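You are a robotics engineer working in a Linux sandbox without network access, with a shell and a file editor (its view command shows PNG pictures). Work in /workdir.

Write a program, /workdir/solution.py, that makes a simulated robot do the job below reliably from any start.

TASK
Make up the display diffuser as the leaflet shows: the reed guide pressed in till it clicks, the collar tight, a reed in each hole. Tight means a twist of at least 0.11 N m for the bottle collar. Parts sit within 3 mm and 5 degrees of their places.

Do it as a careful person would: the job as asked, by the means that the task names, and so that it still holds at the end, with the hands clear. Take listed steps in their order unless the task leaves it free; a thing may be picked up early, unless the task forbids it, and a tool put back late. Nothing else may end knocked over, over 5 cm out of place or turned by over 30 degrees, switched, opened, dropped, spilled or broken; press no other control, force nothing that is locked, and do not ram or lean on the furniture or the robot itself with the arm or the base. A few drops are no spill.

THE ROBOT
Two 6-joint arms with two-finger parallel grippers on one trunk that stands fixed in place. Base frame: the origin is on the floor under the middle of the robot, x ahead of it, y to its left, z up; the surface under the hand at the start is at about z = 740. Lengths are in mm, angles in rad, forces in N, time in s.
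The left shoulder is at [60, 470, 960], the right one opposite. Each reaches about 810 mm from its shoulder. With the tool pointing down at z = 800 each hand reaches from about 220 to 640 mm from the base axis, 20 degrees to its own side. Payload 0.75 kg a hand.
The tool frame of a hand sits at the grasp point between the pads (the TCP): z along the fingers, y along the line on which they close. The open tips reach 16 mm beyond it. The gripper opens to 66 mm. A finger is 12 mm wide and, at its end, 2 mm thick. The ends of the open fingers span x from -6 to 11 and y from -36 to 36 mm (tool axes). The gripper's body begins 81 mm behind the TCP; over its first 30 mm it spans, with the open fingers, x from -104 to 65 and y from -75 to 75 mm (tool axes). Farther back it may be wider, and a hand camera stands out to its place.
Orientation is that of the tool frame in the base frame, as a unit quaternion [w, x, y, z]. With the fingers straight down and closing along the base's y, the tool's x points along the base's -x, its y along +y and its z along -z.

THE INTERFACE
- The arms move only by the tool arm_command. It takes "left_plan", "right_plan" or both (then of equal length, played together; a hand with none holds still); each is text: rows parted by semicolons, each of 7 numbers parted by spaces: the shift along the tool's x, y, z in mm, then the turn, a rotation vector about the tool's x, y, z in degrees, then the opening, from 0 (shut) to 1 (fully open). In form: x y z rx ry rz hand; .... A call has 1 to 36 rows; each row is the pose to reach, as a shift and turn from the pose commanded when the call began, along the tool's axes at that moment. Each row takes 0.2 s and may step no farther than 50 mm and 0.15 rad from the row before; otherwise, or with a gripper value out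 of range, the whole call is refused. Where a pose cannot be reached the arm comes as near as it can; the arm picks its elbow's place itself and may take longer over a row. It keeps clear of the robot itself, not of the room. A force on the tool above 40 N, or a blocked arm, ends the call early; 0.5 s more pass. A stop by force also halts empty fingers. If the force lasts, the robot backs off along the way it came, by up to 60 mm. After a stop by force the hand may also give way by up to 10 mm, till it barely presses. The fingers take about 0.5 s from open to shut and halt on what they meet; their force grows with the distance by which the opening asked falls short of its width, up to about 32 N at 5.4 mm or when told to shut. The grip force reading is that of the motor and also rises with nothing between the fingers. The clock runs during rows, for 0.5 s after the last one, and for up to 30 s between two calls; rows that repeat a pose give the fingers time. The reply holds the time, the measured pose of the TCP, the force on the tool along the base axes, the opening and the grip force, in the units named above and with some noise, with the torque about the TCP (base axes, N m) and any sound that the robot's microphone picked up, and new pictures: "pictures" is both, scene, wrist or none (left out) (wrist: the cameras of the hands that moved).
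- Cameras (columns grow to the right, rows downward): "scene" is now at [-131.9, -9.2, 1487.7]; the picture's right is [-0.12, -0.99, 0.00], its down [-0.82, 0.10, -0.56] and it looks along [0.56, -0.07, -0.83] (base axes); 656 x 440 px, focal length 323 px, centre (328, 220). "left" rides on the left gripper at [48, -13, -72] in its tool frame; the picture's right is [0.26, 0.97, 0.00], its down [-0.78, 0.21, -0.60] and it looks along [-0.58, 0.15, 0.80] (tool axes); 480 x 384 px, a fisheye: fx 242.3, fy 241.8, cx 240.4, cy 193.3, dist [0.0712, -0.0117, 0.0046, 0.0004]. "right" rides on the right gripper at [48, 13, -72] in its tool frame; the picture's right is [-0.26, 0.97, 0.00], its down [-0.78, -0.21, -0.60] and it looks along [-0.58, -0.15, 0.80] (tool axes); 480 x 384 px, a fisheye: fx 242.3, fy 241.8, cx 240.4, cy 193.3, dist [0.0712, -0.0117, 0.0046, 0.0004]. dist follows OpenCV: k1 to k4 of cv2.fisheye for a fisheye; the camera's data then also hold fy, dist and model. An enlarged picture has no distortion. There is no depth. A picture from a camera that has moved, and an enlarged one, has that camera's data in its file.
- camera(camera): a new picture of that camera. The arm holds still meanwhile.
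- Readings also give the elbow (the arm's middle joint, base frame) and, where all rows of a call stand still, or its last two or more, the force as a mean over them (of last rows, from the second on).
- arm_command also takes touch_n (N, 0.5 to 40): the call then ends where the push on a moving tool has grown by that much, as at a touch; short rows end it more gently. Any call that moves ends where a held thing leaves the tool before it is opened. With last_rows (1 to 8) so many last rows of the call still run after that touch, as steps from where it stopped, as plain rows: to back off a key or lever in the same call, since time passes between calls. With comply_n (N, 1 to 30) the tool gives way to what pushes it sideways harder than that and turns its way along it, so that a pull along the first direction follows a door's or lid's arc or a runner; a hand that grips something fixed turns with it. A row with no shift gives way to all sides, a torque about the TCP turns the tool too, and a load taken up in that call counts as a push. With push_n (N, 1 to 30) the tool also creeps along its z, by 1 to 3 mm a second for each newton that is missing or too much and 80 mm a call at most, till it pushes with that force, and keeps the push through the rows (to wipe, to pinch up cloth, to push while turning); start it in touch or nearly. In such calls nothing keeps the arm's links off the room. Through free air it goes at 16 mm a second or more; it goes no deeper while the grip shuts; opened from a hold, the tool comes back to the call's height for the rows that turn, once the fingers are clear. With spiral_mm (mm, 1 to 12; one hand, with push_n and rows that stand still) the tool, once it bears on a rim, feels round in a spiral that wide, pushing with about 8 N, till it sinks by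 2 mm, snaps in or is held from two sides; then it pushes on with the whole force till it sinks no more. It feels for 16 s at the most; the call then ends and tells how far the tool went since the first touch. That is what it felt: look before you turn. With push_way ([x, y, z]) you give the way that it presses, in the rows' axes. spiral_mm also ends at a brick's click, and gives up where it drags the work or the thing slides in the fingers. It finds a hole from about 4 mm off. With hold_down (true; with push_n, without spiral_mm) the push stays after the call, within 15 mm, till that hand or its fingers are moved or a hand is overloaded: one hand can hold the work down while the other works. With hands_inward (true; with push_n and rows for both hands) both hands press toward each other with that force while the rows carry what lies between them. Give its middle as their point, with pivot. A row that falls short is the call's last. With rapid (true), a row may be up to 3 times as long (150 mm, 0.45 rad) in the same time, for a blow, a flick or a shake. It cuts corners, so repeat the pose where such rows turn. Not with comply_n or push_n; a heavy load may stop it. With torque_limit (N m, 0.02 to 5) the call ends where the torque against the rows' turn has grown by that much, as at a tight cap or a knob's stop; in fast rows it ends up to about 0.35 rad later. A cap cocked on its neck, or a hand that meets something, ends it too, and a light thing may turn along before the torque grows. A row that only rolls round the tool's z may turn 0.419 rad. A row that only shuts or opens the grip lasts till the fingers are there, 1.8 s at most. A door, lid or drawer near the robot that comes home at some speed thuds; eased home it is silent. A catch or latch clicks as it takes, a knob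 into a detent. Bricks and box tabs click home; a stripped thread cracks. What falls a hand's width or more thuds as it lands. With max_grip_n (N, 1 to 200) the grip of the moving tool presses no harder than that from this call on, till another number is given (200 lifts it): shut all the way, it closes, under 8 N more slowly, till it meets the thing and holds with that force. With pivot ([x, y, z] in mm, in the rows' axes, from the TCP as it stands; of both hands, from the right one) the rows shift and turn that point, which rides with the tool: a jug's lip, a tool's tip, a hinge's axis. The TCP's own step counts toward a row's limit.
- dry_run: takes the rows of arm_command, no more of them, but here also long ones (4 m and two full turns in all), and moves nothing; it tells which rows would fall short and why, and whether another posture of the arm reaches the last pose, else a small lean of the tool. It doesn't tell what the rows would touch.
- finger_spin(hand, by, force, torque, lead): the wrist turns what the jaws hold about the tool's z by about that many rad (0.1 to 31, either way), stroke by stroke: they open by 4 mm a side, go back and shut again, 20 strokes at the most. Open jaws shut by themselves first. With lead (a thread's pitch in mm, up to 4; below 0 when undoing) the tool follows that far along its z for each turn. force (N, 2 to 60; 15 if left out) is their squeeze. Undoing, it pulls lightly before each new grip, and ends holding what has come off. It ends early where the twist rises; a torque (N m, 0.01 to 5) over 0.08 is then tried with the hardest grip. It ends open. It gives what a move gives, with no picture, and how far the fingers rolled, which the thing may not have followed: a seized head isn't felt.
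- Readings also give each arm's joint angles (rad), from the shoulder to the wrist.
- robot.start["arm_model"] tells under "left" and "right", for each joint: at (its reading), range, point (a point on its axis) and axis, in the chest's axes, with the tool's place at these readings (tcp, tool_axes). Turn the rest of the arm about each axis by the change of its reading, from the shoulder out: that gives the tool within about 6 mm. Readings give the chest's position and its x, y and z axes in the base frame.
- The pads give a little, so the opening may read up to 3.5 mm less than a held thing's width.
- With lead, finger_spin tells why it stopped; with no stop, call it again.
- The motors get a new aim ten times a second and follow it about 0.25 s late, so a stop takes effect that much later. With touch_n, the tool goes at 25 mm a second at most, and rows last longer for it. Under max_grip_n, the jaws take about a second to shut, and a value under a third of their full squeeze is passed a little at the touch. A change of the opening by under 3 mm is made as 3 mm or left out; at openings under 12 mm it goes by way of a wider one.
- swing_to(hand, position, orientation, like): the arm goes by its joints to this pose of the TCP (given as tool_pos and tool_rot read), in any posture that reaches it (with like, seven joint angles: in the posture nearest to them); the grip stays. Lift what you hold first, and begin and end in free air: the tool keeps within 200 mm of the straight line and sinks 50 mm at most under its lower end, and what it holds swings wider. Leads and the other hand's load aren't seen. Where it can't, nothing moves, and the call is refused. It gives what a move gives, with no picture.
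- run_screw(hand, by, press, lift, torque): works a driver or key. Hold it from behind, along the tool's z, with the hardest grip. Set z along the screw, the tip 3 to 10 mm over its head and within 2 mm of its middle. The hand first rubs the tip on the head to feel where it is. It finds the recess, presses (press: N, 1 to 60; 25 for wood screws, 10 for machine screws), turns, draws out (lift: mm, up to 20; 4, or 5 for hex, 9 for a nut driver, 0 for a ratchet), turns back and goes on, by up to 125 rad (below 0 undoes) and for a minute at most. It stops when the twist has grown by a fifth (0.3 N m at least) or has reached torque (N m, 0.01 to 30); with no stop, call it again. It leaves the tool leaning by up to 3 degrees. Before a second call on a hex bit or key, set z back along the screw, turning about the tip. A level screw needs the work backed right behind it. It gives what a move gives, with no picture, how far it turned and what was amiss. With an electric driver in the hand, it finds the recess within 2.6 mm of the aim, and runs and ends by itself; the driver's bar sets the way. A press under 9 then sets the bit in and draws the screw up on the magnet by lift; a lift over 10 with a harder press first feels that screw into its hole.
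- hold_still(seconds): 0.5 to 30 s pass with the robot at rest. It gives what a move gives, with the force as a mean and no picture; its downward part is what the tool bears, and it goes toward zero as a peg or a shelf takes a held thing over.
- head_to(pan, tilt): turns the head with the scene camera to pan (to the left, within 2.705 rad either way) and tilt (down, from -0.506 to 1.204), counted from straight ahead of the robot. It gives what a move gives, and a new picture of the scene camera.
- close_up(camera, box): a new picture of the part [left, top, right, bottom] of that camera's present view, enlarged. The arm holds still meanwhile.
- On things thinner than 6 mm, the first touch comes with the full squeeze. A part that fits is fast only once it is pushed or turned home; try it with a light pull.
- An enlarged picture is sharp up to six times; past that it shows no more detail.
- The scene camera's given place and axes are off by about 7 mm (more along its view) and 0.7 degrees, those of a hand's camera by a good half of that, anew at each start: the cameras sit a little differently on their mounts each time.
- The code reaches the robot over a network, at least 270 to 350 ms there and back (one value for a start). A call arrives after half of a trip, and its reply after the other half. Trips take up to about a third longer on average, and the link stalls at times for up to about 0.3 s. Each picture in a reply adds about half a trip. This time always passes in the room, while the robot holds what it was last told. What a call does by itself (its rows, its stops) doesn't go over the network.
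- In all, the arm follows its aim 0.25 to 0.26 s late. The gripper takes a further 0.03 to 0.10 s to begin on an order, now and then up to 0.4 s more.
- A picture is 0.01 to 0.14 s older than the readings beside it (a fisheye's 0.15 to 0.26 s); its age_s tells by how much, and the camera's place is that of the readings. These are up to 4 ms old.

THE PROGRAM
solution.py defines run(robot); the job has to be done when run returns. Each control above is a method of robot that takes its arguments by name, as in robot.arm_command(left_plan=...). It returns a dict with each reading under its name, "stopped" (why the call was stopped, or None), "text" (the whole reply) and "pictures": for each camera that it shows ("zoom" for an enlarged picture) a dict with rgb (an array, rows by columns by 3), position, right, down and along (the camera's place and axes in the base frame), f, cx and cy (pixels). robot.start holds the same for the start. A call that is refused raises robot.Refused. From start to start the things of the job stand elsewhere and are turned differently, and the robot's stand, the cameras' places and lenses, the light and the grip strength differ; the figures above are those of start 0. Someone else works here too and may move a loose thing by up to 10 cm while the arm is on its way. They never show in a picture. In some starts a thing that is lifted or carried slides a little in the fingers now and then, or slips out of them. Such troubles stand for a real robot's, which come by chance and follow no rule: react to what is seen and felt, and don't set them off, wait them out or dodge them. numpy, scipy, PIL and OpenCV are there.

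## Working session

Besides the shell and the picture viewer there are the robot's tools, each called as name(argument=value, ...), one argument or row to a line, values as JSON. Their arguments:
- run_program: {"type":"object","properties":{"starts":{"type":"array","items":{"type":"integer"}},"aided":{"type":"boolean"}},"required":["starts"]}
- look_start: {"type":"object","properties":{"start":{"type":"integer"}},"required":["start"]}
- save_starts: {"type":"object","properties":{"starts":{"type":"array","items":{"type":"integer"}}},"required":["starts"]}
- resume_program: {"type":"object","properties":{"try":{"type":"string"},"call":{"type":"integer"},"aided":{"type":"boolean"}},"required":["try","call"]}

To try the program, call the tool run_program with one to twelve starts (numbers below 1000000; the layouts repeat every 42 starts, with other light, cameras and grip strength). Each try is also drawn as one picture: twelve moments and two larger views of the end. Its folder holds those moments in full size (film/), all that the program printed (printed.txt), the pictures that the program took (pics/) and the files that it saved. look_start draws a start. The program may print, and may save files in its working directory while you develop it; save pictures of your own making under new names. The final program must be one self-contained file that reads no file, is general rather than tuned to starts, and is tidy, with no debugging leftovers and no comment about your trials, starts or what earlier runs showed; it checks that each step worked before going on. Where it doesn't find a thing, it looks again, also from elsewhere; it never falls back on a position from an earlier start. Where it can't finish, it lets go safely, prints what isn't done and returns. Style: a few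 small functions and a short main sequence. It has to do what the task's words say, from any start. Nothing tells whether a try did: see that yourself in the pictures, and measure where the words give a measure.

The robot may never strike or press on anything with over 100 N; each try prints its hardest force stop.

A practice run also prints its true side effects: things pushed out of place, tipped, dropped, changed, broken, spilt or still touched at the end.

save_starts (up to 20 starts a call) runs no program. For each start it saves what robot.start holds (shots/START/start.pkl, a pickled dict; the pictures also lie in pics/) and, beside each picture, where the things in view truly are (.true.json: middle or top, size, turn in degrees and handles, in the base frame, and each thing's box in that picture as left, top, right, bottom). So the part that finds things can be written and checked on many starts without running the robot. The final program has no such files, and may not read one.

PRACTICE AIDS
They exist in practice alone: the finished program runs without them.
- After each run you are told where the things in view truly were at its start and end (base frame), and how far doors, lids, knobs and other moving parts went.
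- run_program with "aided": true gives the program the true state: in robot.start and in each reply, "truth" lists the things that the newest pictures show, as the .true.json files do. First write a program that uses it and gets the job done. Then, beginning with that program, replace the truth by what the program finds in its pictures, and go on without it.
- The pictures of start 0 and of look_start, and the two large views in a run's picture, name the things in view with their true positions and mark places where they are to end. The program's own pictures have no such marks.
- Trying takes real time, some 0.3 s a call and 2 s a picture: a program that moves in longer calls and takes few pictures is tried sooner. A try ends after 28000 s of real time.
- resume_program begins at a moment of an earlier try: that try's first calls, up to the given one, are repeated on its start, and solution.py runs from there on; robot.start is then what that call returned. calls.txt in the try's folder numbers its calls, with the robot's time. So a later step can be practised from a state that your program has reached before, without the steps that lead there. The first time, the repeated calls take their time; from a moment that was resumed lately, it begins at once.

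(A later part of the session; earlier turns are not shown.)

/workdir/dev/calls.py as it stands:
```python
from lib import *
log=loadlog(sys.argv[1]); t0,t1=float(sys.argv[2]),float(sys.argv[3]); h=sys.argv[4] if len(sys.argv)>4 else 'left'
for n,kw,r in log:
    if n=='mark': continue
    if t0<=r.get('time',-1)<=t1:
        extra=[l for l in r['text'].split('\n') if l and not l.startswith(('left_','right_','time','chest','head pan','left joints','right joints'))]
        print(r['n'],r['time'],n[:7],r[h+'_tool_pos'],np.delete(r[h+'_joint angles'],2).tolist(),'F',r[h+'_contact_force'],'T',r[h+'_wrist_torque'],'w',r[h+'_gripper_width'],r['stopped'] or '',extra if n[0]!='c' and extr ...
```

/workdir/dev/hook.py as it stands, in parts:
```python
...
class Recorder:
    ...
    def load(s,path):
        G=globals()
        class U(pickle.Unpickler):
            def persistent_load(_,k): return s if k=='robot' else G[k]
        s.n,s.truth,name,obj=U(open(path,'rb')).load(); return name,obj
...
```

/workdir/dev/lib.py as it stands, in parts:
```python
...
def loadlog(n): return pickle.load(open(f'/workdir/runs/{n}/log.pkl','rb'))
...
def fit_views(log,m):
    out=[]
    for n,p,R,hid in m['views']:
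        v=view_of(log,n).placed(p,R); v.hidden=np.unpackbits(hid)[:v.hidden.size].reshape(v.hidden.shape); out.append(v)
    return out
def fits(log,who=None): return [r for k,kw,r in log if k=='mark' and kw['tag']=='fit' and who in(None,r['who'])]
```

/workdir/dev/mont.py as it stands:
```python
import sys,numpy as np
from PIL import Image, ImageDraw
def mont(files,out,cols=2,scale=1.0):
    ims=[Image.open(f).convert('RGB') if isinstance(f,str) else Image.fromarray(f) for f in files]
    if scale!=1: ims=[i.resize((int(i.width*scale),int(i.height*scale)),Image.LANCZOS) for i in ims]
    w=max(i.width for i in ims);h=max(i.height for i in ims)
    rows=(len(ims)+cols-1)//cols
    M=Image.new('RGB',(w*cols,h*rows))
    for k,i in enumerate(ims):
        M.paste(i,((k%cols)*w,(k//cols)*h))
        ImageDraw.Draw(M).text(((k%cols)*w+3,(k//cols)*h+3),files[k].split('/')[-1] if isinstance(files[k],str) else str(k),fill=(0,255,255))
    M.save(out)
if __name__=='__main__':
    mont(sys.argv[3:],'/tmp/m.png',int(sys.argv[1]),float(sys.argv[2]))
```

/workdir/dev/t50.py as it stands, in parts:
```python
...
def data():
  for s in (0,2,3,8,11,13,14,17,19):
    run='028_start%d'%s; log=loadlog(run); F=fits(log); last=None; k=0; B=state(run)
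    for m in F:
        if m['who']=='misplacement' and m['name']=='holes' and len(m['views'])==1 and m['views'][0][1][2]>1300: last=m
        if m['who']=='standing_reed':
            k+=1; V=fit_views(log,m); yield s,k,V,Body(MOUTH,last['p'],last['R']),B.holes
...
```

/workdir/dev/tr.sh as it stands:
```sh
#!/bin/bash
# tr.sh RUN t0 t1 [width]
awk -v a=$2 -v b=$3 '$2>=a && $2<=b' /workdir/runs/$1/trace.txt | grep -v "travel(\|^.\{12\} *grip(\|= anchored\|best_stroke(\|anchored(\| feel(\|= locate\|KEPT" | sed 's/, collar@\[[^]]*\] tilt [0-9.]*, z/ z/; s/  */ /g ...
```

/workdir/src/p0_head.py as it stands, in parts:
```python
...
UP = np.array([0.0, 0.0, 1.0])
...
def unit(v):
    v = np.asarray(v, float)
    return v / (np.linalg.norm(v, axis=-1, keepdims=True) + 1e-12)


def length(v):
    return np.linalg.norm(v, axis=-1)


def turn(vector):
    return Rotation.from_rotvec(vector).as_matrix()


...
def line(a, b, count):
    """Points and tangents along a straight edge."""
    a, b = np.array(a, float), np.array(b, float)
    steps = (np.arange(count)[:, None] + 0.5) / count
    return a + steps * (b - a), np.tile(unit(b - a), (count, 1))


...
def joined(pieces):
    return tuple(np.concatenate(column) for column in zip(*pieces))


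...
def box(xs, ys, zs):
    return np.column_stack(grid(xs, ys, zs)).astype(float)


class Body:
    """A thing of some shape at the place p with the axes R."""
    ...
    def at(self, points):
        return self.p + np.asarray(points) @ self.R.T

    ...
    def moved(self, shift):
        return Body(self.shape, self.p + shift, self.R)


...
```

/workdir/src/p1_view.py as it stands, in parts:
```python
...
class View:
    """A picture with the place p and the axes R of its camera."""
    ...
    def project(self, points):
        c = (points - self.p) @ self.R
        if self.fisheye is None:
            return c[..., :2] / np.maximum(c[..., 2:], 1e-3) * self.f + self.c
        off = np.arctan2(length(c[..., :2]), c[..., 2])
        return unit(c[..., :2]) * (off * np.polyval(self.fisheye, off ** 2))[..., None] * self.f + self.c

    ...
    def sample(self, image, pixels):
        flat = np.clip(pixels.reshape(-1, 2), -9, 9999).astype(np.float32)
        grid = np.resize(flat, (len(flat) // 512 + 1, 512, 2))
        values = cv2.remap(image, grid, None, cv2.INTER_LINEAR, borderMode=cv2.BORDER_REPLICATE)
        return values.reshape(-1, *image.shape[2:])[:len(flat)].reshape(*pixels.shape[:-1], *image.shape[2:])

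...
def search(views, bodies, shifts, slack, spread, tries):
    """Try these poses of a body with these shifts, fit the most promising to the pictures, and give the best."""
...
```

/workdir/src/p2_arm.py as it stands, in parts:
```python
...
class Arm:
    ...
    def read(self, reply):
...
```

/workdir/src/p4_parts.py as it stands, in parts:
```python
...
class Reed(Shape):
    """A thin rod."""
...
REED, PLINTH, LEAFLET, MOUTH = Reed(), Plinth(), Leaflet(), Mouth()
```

```bash
cd /workdir; awk '$2>=1675' runs/028_start7/trace.txt | sed 's/  */ /g' | cut -c1-220; python3 dev/calls.py 028_start7 1678 1710 right | cut -c1-220; echo; dev/tr.sh 028_start7 1060 1200 150 | grep -v misplace; dev/tr.sh 028_start0 200 480 130 | grep -v "fit inspect"
```

```text
 959 1677.7 feel(right, [ -0. -0. -22.]) -> False
 959 1677.7 went [ 0.18 -0.26 -11.49] F [1. 0.4 3.3] w 2.3
 961 1681.8 xx stand_reed Setback the reed does not go into its hole
 961 1681.8 PRINT Setback: the reed does not go into its hole
 961 1681.8 recover()
 961 1681.8 grip(left, 66.00) -> 
 962 1683.3 put_down(right, right)
 962 1683.3 xx put_down Setback there is no place to put the reed down
 962 1683.3 PRINT Setback: there is no place to put the reed down
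 963 1684.9 !! arm_command heard: thud
 963 1684.9 grip(right, 22.30) -> 
 964 1686.9 travel(left, [ 310. 470. 1050.], z[ 0. 0. -1.])
 968 1698.8 travel(right, [ 310. -470. 1050.], z[ 0. 0. -1.])
 969 1702.6 !! arm_command right hand out of reach, approached as far as the arm can: row 15 (row 15: the arm can't take that pose from this posture; short by 10.0 mm and 0.052 rad)
 969 1702.6 xx travel Setback the right arm was stopped on its way
 969 1702.6 xx recover Setback the right arm was stopped on its way
 969 1702.6 PRINT Stopped: the right arm was stopped on its way. Not done: a reed, a reed, a reed, a reed, a reed.
960 1679.4 arm_com [332.6, -79.5, 1068.6] [0.962, -0.021, 2.323, 0.003, -0.77, -0.04] F [0.6, -0.6, -2.7] T [0.03, -0.05, 0.01] w 2.3  
961 1681.8 arm_com [297.3, -113.8, 1073.1] [0.99, -0.178, 2.482, 0.017, -0.777, -0.047] F [2.4, 3.3, -2.0] T [0.01, 0.04, -0.02] w 2.3  
962 1683.3 arm_com [296.2, -113.9, 1073.5] [0.99, -0.18, 2.484, 0.014, -0.777, -0.047] F [2.3, 2.7, -2.0] T [-0.02, -0.03, -0.01] w 2.3  
963 1684.9 arm_com [294.1, -112.9, 1073.0] [0.99, -0.18, 2.485, -0.002, -0.775, -0.037] F [0.7, 3.6, -1.0] T [-0.07, 0.04, -0.01] w 22.4  ['heard: thud']
964 1686.9 arm_com [275.6, -137.1, 1071.8] [1.005, -0.279, 2.585, 0.024, -0.775, -0.052] F [2.3, 2.1, -1.4] T [0.06, -0.03, 0.01] w 22.4  
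965 1691.7 arm_com [275.1, -137.3, 1071.3] [1.007, -0.283, 2.587, 0.028, -0.77, -0.054] F [1.7, 1.6, -2.4] T [0.08, -0.06, 0.01] w 22.4  
966 1696.6 arm_com [274.6, -137.4, 1071.2] [1.009, -0.283, 2.587, 0.028, -0.77, -0.054] F [1.7, 1.4, -1.8] T [0.05, -0.03, -0.01] w 22.4  
967 1697.7 arm_com [274.5, -137.4, 1071.2] [1.009, -0.283, 2.587, 0.03, -0.77, -0.054] F [1.2, 1.8, -1.8] T [0.08, 0.0, 0.06] w 22.4  
968 1698.8 swing_t [274.5, -137.4, 1071.2] [1.009, -0.284, 2.588, 0.03, -0.77, -0.054] F [1.9, 1.8, -2.2] T [0.03, -0.01, 0.04] w 22.4  
969 1702.6 arm_com [369.3, -210.4, 1019.2] [0.7, -0.3, 2.388, 0.171, -0.01, -0.178] F [-1.0, 0.7, -3.3] T [0.05, -0.07, 0.01] w 22.4  ["right hand out of reach, approached as far as the arm can: row 15 (row 15: the arm c

 574 1064.1 watch(left)
 578 1076.2 stand_reed(right, left, holes@[338.5 -80.6 850.5] tilt 0.0 m11.0 s0.54 n592, [8.5 0. 0. ])
 582 1090.1 sight_reed(right, left, holes@[338.5 -80.6 850.5] tilt 0.0 m11.0 s0.54 n592)
 585 1092.0 fit sight_reed 2 reed@[ 312.2 -109.1 977.8] tilt 0.5 m8.8 s0.90 n324 d [-10.2 -14.5 -1.8]
 585 1092.0 = sight_reed True
 590 1104.9 poise right tries 4 miss [-0.05 0.4 1.74] F [-0.5 0.1 2.6] q [ 0.95 -0. 2.34 -0.02 -0.79 -0.03]
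 602 1117.6 went [ 0.39 -0.4 -14.72] F [-0.6 0.3 4.5] w 2.3
 604 1121.7 sight_reed(right, left, holes@[338.7 -82.2 850.5] tilt 0.0 m11.0 s0.54 n592)
 607 1123.6 fit sight_reed 2 reed@[ 310.8 -108.3 977. ] tilt 0.1 m8.6 s0.90 n326 d [-12.6 -14.5 -1.8]
 607 1123.6 = sight_reed True
 612 1136.5 poise right tries 4 miss [ 0.08 0.44 -0.64] F [0.1 0.8 1.9] q [ 0.95 0.01 2.34 -0.01 -0.79 -0.03]
 622 1147.2 went [ 0.86 0.67 -11.07] F [0.3 0.4 3.3] w 2.3
 624 1151.4 sight_reed(right, left, holes@[338.8 -82.1 850.5] tilt 0.0 m11.0 s0.54 n592)
 627 1153.3 fit sight_reed 2 reed@[ 310.5 -106.1 977.9] tilt 0.6 m8.8 s0.91 n324 d [-11.5 -13. -1.9]
 627 1153.3 = sight_reed True
 633 1168.4 poise right tries 5 miss [-0.02 0.25 0.8 ] F [-0.3 0.3 1.8] q [ 0.95 -0. 2.34 -0.01 -0.78 -0.03]
 644 1180.4 went [ 0.88 0.87 -12.69] F [ 0.7 -0.4 4.6] w 2.3
 646 1184.7 sight_reed(right, left, holes@[338.8 -82.1 850.5] tilt 0.0 m11.0 s0.54 n592)
 649 1186.5 fit sight_reed 2 reed@[ 309. -106.3 977. ] tilt 0.3 m8.9 s0.90 n326 d [-11.7 -13.5 -1.8]
 649 1186.5 = sight_reed True
 93 217.6 STEP survey
 94 217.6 fit find_plinth 1 plinth@[390.1 69.9 756. ] tilt 0.0 m5.7 s0.91 n153 d [ 0.1 -0.1 -0. ] TRUE [390.0, 70.0, 761.0] tilt 0
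 94 217.6 locate(bottle)
 101 234.6 guesses([], bottle, 10) -> [bottle@[429.5 203.6 780.6] tilt 0.4 m4.9 s0.76 n214]
 101 234.6 inspect(bottle@[429.5 203.6 780.6] tilt 0.4 m4.9 s0.76 n214)
 111 264.9 guesses([], bottle, 5) -> []
 116 274.0 guesses([], bottle, 5) -> []
 125 298.6 guesses([], bottle, 5) -> []
 130 307.9 guesses([], bottle, 5) -> []
 138 326.5 guesses([], bottle, 5) -> []
 143 336.6 guesses([], bottle, 5) -> [bottle@[383.1 179.2 786.7] tilt 73.0 m1.8 s0.54 n162]
 152 362.9 guesses([], bottle, 5) -> []
 161 384.6 guesses([], bottle, 5) -> []
 169 404.3 guesses([], bottle, 5) -> []
 177 424.9 guesses([], bottle, 5) -> [bottle@[420.1 200.6 792.9] tilt 0.1 m4.5 s0.78 n204]
 177 424.9 inspect(bottle@[420.1 200.6 792.9] tilt 0.1 m4.5 s0.78 n204)
 181 437.0 = inspect bottle@[420. 200.7 792.7] tilt 0.2 m4.7 s0.75 n203
 181 437.0 locate(reed guide)
 187 448.7 guesses([], reed guide, 10) -> [reed guide@[353.4 199.4 759.7] tilt 1.7 m3.5 s0.91 n82, reed guide@[418.2 275.8 764.2] 
 187 448.7 inspect(reed guide@[353.4 199.4 759.7] tilt 1.7 m3.5 s0.91 n82)
 192 462.7 = inspect reed guide@[355.1 200.9 757.8] tilt 0.3 m4.6 s0.99 n67
 192 462.7 locate(collar)
 198 474.4 guesses([], collar, 10) -> [collar@[409.6 270.7 763.1] tilt 2.3 m4.8 s0.77 n187]
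 198 474.4 inspect(collar@[409.6 270.7 763.1] tilt 2.3 m4.8 s0.77 n187)
```

```bash
cd /workdir; dev/tr.sh 028_start0 234 260 170 | grep "fit inspect"; grep -h "fit inspect" runs/028_start*/trace.txt | grep "1 bottle" | awk '{for(i=1;i<=NF;i++) if($i~/^m[0-9-]/) printf "%s/%s ",substr($i,2),substr($(i+1),2)}'; ls runs/028_start0/f010*; python3 dev/mont.py 2 1 runs/028_start0/f010[5-7]*.jpg
```

```text
 106 252.4 fit inspect 1 bottle@[423. 201.6 783.5] tilt 3.5 m1.8 s0.41 n203 d [-6.6 -2. 2.9] TRUE [420.0, 200.0, 792.0] tilt 0 yaw -90.0
 106 252.4 fit inspect 1 bottle@[423.3 198.5 790.5] tilt 158.4 m2.1 s0.53 n90 d [-4.5 0.9 2.9] TRUE [420.0, 200.0, 792.0] tilt 0 yaw -90.0
1.8/0.41 2.1/0.53 4.7/0.75 4.7/0.75 4.0/0.76 4.0/0.76 -2.4/0.00 1.1/0.40 -0.0/0.31 4.2/0.79 4.7/0.75 3.5/0.46 4.2/0.72 4.1/0.75 4.8/0.75 4.8/0.76 4.4/0.71 4.7/0.68 3.9/0.80 4.0/0.80 -1.9/0.09 0.3/0.30 4.1/0.74 4.1/0.75 4.4/0.76 4.6/0.77 -2.0/0.11 -0.1/0.17 2.3/0.48 4.9/0.82 4.9/0.80 4.9/0.78 4.5/0.76 2.6/0.51 4.0/0.70 2.7/0.63 3.6/0.53 3.8/0.64 3.9/0.51 3.6/0.53 3.5/0.48 3.7/0.65 4.1/0.58 4.3/0.60 3.9/0.56 4.0/0.60 3.9/0.62 3.8/0.63 4.3/0.55 4.1/0.56 3.8/0.64 3.8/0.63 4.5/0.59 4.2/0.57 3.8/0.50 3.9/0.64 4.0/0.56 4.1/0.57 3.8/0.49 3.8/0.49 3.9/0.61 3.8/0.63 3.7/0.61 3.7/0.58 4.3/0.57 4.3/0.57 4.1/0.59 4.3/0.57 4.2/0.56 4.3/0.58 4.2/0.55 4.2/0.56 4.3/0.59 4.2/0.57 4.2/0.56 4.2/0.57 3.9/0.52 3.8/0.52 4.0/0.51 4.0/0.53 0.1/0.26 3.8/0.65 3.9/0.64 3.9/0.65 4.1/0.57 4.2/0.56 3.9/0.54 3.5/0.54 4.0/0.66 3.9/0.67 3.7/0.63 4.2/0.59 3.8/0.53 4.0/0.51 4.2/0.68 4.2/0.67 3.9/0.57 3.9/0.58 3.6/0.53 3.8/0.52 3.5/0.51 3.9/0.64 3.7/0.51 3.7/0.51 3.9/0.62 3.9/0.62 3.9/0.65 4.0/0.65 3.8/0.64 4.3/0.54 3.6/0.68 4.2/0.56 3.8/0.67 4.4/0.56 3.6/0.64 3.8/0.59 3.5/0.55 3.6/0.55 3.5/0.54 3.5/0.55 0.2/0.28 3.9/0.66 5.6/0.81 5.7/0.84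 5.0/0.75 4.9/0.76 4.6/0.79 4.7/0.79 runs/028_start0/f0106_002.jpg
runs/028_start0/f0106_003.jpg
```

View /tmp/m.png

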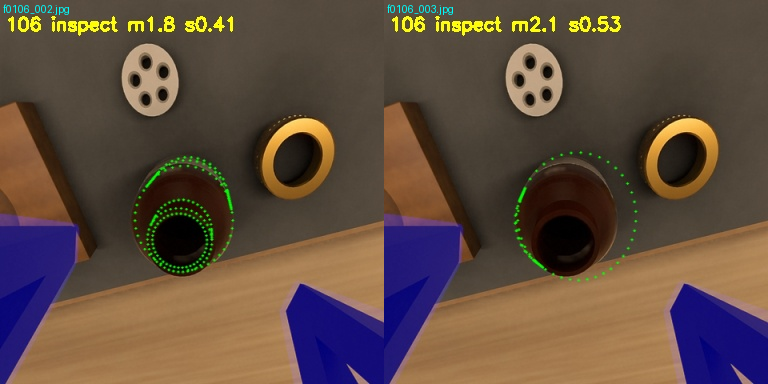

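```bash
cd /workdir; python3 - <<'E'
import re,glob,numpy as np,collections
S=collections.defaultdict(list)
for f in glob.glob('runs/02[5678]_start*/trace.txt'):
    for l in open(f):
        m=re.search(r'fit (\w+) (\d) ([\w ]+)@\[(.*?)\] tilt ([\d.]+) m([\d.-]+) s([\d.]+) n(\d+) .*TRUE \[(.*?)\] tilt (\d+)',l)
        if m and m[1] in('inspect','take','check_grip','lower_into','height_on'):
            p=np.array(m[4].split(),float); t=np.array(m[9].split(','),float); e=np.linalg.norm(p-t); dt=abs(float(m[5])-float(m[10]))
            S[m[1],m[3]].append((e<12 and dt<8,float(m[6]),float(m[7]),int(m[8]),e))
for k in sorted(S):
    a=np.array(S[k]); g=a[a[:,0]>0]; b=a[a[:,0]==0]
    print(k,len(g),'good lowest m',' '.join('%.1f/%.2f'%tuple(r[1:3]) for r in g[np.argsort(g[:,1])[:4]]),'| lowest s',' '.join('%.1f/%.2f'%tuple(r[1:3]) for r in g[np.argsort(g[:,2])[:4]]),'|| bad',len(b),' '.join('%.1f/%.2f/e%.0f'%(r[1],r[2],r[4]) for r in b[np.argsort(-b[:,1]*b[:,2])[:5]]))
E
```

```text
('check_grip', 'bottle') 53 good lowest m 2.1/0.54 2.4/0.80 2.5/0.62 2.5/0.52 | lowest s 2.7/0.50 2.7/0.51 2.5/0.52 2.8/0.53 || bad 0 
('check_grip', 'collar') 33 good lowest m 3.3/0.70 3.5/0.67 3.9/0.61 4.2/0.72 | lowest s 3.9/0.61 5.1/0.62 5.1/0.66 3.5/0.67 || bad 3 4.7/0.81/e14 4.5/0.70/e14 3.2/0.37/e6
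('check_grip', 'reed guide') 37 good lowest m 1.9/0.76 1.9/0.81 2.2/0.74 2.3/0.97 | lowest s 2.7/0.36 3.6/0.66 2.2/0.74 1.9/0.76 || bad 0 
('height_on', 'bottle') 11 good lowest m 7.2/0.74 7.8/0.76 7.8/0.66 8.6/0.66 | lowest s 7.8/0.66 8.6/0.66 9.3/0.73 9.0/0.74 || bad 0 
('height_on', 'collar') 61 good lowest m 5.5/0.69 5.5/0.71 5.8/0.63 5.8/0.88 | lowest s 6.6/0.42 9.2/0.59 9.2/0.60 6.2/0.60 || bad 1 -1.1/0.25/e4
('height_on', 'reed guide') 22 good lowest m 7.1/0.92 7.1/0.91 7.4/0.91 7.4/0.90 | lowest s 8.1/0.80 7.6/0.82 7.7/0.85 7.6/0.85 || bad 0 
('inspect', 'bottle') 131 good lowest m 1.8/0.41 2.3/0.48 2.6/0.51 3.5/0.48 | lowest s 1.8/0.41 3.5/0.48 2.3/0.48 3.8/0.49 || bad 17 2.7/0.63/e10 3.5/0.46/e27 2.0/0.61/e2 2.5/0.48/e12 2.1/0.53/e4
('inspect', 'collar') 73 good lowest m 3.4/0.34 4.6/0.87 4.9/0.79 4.9/0.80 | lowest s 3.4/0.34 5.3/0.57 5.9/0.57 5.2/0.62 || bad 176 6.3/0.76/e14 5.4/0.71/e14 4.3/0.81/e177 5.2/0.66/e2 4.9/0.65/e53
('inspect', 'reed guide') 70 good lowest m 3.5/0.78 3.7/1.00 3.7/0.80 3.7/0.71 | lowest s 3.7/0.71 5.8/0.74 3.8/0.75 5.9/0.76 || bad 131 4.4/0.82/e188 4.0/0.88/e3 4.1/0.82/e160 4.1/0.77/e11 4.2/0.75/e90
('lower_into', 'bottle') 78 good lowest m 3.8/0.65 4.1/0.58 4.2/0.75 4.3/0.54 | lowest s 4.3/0.54 4.7/0.55 4.1/0.58 7.6/0.60 || bad 0 
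('lower_into', 'collar') 61 good lowest m 3.2/0.34 3.3/0.45 3.6/0.55 3.7/0.66 | lowest s 3.2/0.34 3.3/0.45 6.1/0.54 3.6/0.55 || bad 10 4.2/0.80/e17 4.4/0.75/e13 4.3/0.75/e20 4.3/0.75/e14 4.3/0.74/e23
('lower_into', 'reed guide') 110 good lowest m 0.0/0.00 0.0/0.00 1.7/0.49 1.9/0.83 | lowest s 0.0/0.00 0.0/0.00 2.4/0.47 2.5/0.48 || bad 2 0.0/0.00/e16 0.0/0.00/e22
('take', 'bottle') 55 good lowest m 3.1/0.72 3.7/0.69 3.7/0.71 3.8/0.52 | lowest s 3.9/0.49 4.2/0.49 4.0/0.50 3.9/0.51 || bad 4 -2.1/0.06/e65 -1.8/0.08/e83 -2.0/0.09/e57 -1.8/0.10/e21
('take', 'collar') 36 good lowest m 4.1/0.49 4.6/0.48 5.0/0.87 5.1/0.72 | lowest s 4.6/0.48 4.1/0.49 7.2/0.51 5.9/0.64 || bad 15 5.8/0.81/e14 5.1/0.74/e14 2.8/0.42/e273 2.8/0.41/e273 2.5/0.44/e273
('take', 'reed guide') 37 good lowest m 3.7/0.74 4.2/0.86 4.3/0.85 4.3/0.88 | lowest s 6.6/0.73 3.7/0.74 5.2/0.78 5.5/0.80 || bad 1 -1.1/0.00/e63
```

```bash
cd /workdir; cat > dev/t53.py <<'E'
from lib import *
try: D=pickle.load(open('/tmp/rt.pkl','rb'))
except FileNotFoundError:
  D=[]
  for s in (0,2,3,7,8,10,11,13,14,17,19):
    log=loadlog('028_start%d'%s)
    for m in fits(log,'take'):
        if m['name']=='reed':
            v=fit_views(log,m)[0]; D.append((s,m['n'],{k:x for k,x in v.__dict__.items() if k!='tone'},m['p0'],m['R0'],[np.array(o['centre'])+m['shift'] for o in m['reeds']]))
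  pickle.dump(D,open('/tmp/rt.pkl','wb'))
def mk(d,z):
    rgb=cv2.resize(d['rgb'],None,fx=z,fy=z,interpolation=cv2.INTER_AREA)
    v=View(dict(position=d['p'],right=d['R'][:,0],down=d['R'][:,1],along=d['R'][:,2],f=d['f'][0]*z,cx=(d['c'][0]+.5)*z,cy=(d['c'][1]+.5)*z,rgb=rgb))
    v.hidden=cv2.resize(d['hidden'],rgb.shape[1::-1],interpolation=cv2.INTER_NEAREST); return v
for z,ne,ns in ((1,5,100),(.5,5,100),(.5,2,100),(.5,3,200)):
    def edges(self, eye):
        side = self.radius * unit(np.cross(UP, eye))
        return joined([line(k * side + self.foot, k * side - self.foot, ns) for k in (1, -1)] + [line(k * self.foot - 0.7 * side, k * self.foot + 0.7 * side, ne) for k in (1, -1)])
    Reed.edges=edges; out=[]
    for s,n,d,p0,R0,T in D:
        v=mk(d,z); steps=np.arange(-9,10)
        seen=search([v],[Body(REED,p0,turn(y*UP)@R0) for y in (0,-.02,.02)],box(steps,steps,0),.8,[2,2,.3,.002,.002,.02],3)
        t=min(T,key=lambda t:length(t-p0)); e=(seen.p-t)@seen.R; out.append((s,n,length(t-p0)<15,seen.merit,seen.support,e[2],length(e[:2])))
    a=np.array(out); g=a[a[:,2]>0]; b=a[a[:,2]==0]
    print(z,ne,ns,'good m',np.sort(g[:,3])[:3],'s',np.sort(g[:,4])[:4],'along',np.sort(g[:,5])[[0,1,2,len(g)//2,-4,-3,-2,-1]],'| bad m',np.sort(b[:,3])[-3:],'s',np.sort(b[:,4])[-3:])
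E
cd dev; python3 t53.py
```

```text
1 5 100 good m [1.64 1.77 1.99] s [0.51 0.52 0.52 0.53] along [-3.3  -3.02 -2.53  0.16  9.34  9.43  9.5  11.13] | bad m [0.63 0.74 1.3 ] s [0.17 0.35 0.35]
0.5 5 100 good m [1.62 1.74 1.84] s [0.87 0.89 0.91 0.91] along [-3.37 -3.15 -2.72  0.39  9.35 10.14 10.31 13.12] | bad m [0.86 1.13 1.22] s [0.36 0.36 0.44]
0.5 2 100 good m [1.67 1.74 1.85] s [0.91 0.93 0.93 0.94] along [-3.35 -3.18 -2.68  0.1   7.51  9.35 10.14 13.12] | bad m [0.8  1.13 1.25] s [0.37 0.37 0.46]
0.5 3 200 good m [2.37 2.45 2.57] s [0.92 0.93 0.93 0.95] along [-3.37 -3.19 -2.74  0.06  7.13  8.15  9.14  9.46] | bad m [1.24 1.56 1.8 ] s [0.37 0.37 0.46]
```

```bash
cd /workdir; cat > dev/t54.py <<'E'
exec(open('t53.py').read().split('for z,ne')[0])
for far,sp in ((0,.3),(2,1),(4,1),(5,1)):
    out=[]
    for s,n,d,p0,R0,T in D:
        v=mk(d,.5); steps=np.arange(-9,10)
        seen=search([v],[Body(REED,p0,turn(y*UP)@R0) for y in (0,-.02,.02)],box(steps,range(-far,far+1),0)@np.array([np.cross(R0[:,2],UP),R0[:,2],UP]),.8,[sp,sp,.3,.002,.002,.02],3)
        t=min(T,key=lambda t:length(t-p0)); e=(seen.p-t)@seen.R; out.append((s,n,length(t-p0)<15,seen.merit,seen.support,e[2],((p0-t)@R0)[2]))
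    a=np.array(out); g=a[a[:,2]>0]; b=a[a[:,2]==0]
    print(far,'good m',np.sort(g[:,3])[:3],'s',np.sort(g[:,4])[:4],'along',np.sort(g[:,5])[[0,1,2,len(g)//2,-4,-3,-2,-1]],'p0',np.sort(g[:,6])[[0,1,2,len(g)//2,-4,-3,-2,-1]],'| bad s',np.sort(b[:,4])[-3:])
E
cd dev; python3 t54.py
```

```text
0 good m [1.45 1.47 1.62] s [0.74 0.76 0.79 0.8 ] along [-3.43 -3.18 -2.94  1.72  4.13  5.11 12.64 13.1 ] p0 [-3.42 -3.21 -3.16  1.8   4.12  5.11 12.66 13.11] | bad s [0.37 0.41 0.44]
2 good m [1.44 1.51 1.82] s [0.76 0.77 0.89 0.9 ] along [-2.69 -0.63 -0.62  0.52  6.49  9.   10.64 12.1 ] p0 [-3.42 -3.21 -3.16  1.8   4.12  5.11 12.66 13.11] | bad s [0.35 0.38 0.44]
4 good m [1.44 1.54 1.82] s [0.76 0.79 0.89 0.9 ] along [-2.69 -1.77 -0.63  0.47  8.13  8.64  9.19 12.1 ] p0 [-3.42 -3.21 -3.16  1.8   4.12  5.11 12.66 13.11] | bad s [0.34 0.38 0.44]
5 good m [1.49 1.54 1.84] s [0.8  0.8  0.92 0.94] along [-3.31 -3.11 -2.69  0.06  7.69  8.1   9.13  9.19] p0 [-3.42 -3.21 -3.16  1.8   4.12  5.11 12.66 13.11] | bad s [0.34 0.39 0.44]
```

```bash
cd /workdir; cat > dev/t54.py <<'E'
exec(open('t53.py').read().split('for z,ne')[0])
def reed_end(view, reed):
    steps, side = np.arange(-15, 15.1, 0.5), 4 * unit(np.cross(reed.axis, view.p - reed.p))
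    axis = reed.at(np.outer(steps, UP) - REED.foot)
    on, left, right = (view.sample(view.tone[..., 0], view.project(axis + k * side)) for k in (0, 1, -1))
    ridge = on - np.maximum(left, right)
    return reed.moved(steps[np.argmax(np.cumsum(ridge - ridge[:8].mean() / 2) - 0.2 * np.abs(steps))] * reed.axis)
out=[]
for s,n,d,p0,R0,T in D:
    v=mk(d,.5); steps=np.arange(-9,10)
    seen=search([v],[Body(REED,p0,turn(y*UP)@R0) for y in (0,-.02,.02)],np.outer(steps,np.cross(R0[:,2],UP)),.8,[.7,.7,.3,.002,.002,.02],3)
    sup=seen.support; seen=reed_end(v,seen)
    t=min(T,key=lambda t:length(t-p0)); e=(seen.p-t)@seen.R; out.append((s,n,length(t-p0)<15,t[2],sup,e[2],((p0-t)@R0)[2],length(e[:2])))
a=np.array(out); g=a[a[:,2]>0]; print(np.sort(g[:,4])[:4],np.sort(g[:,5]).round(1)); print(g[np.abs(g[:,5])>3]); print(np.sort(g[:,7])[-5:])
E
cd dev; python3 t54.py
```

```text
[0.75 0.76 0.85 0.86] [-3.3 -3.3 -2.8 -2.3 -1.8 -1.3 -0.8 -0.8 -0.8 -0.7 -0.7 -0.7 -0.7 -0.6 -0.5 -0.5 -0.5 -0.5 -0.5 -0.4 -0.4 -0.4 -0.4 -0.4 -0.4 -0.4 -0.4 -0.3 -0.2 -0.2 -0.   0.1  0.2  0.2  0.2  0.2  0.2  0.2  0.3
  0.3  0.7  1.   1.1  1.2  1.3  1.3  1.4  1.6  1.7  2.3  7.6  7.6  8.1  9.1  9.1]
[[   2.   1738.      1.    762.      0.94    9.14    1.14    3.56]
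 [   2.   1788.      1.    762.      0.94    9.11    5.11    3.79]
 [   2.   1837.      1.    762.      0.94    8.14    0.15    3.88]
 [   2.   1888.      1.    762.      0.94    7.65    0.15    4.01]
 [   2.   1953.      1.    762.      0.94    7.63    4.12    4.06]
 [   3.    487.      1.    762.      0.86   -3.29    2.75    3.75]
 [   3.    644.      1.    762.      0.88   -3.28    2.75    2.96]]
[4.01 4.01 4.02 4.06 4.15]
```

```bash
cd /workdir; for r in runs/02[78]_start*; do grep -m1 "height_on(.*collar" $r/trace.txt | awk '{printf "%s ",$NF}'; done; echo; grep -h "went" runs/028_start*/trace.txt | awk '{gsub(/[][]/," "); print $6, $10}' | python3 -c "
import sys,numpy as np
a=np.array([l.split() for l in sys.stdin],float); s=a[a[:,0]>-4]; print(len(a)); print(s[np.argsort(s[:,1])].tolist())"; grep -h "poise" runs/028_start{0,3,7,8,10,11,13,14,17,19}/trace.txt | awk '{print $6}' | sort -n | uniq -c | tr '\n' ';'
```

```text
50.87) 48.62) 48.01) 48.46) 54.32) 47.08) 55.32) 54.14) 55.11) 48.75) 47.00) 
419
[[-2.67, -0.4], [-0.72, -0.2], [-0.7, 0.0], [0.03, 0.2], [-2.59, 0.3], [-0.5, 0.4], [-1.12, 0.4], [-3.55, 0.5], [-0.8, 0.6], [-3.8, 0.7], [-1.29, 0.7], [-0.71, 0.9], [-0.45, 0.9], [-1.6, 1.5], [-1.3, 1.5], [-0.78, 1.7], [-1.02, 1.8], [-1.79, 2.2], [-3.94, 2.5], [-0.9, 2.6], [-2.68, 3.7], [-2.58, 5.7], [0.05, 6.3], [-2.78, 6.4], [-3.62, 6.8], [-3.22, 8.9], [-0.16, 10.3], [-3.35, 12.6]]
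     96 1;     70 2;     47 3;     41 4;     18 5;     20 6;      4 7;      5 8;      2 9;      4 10;
```

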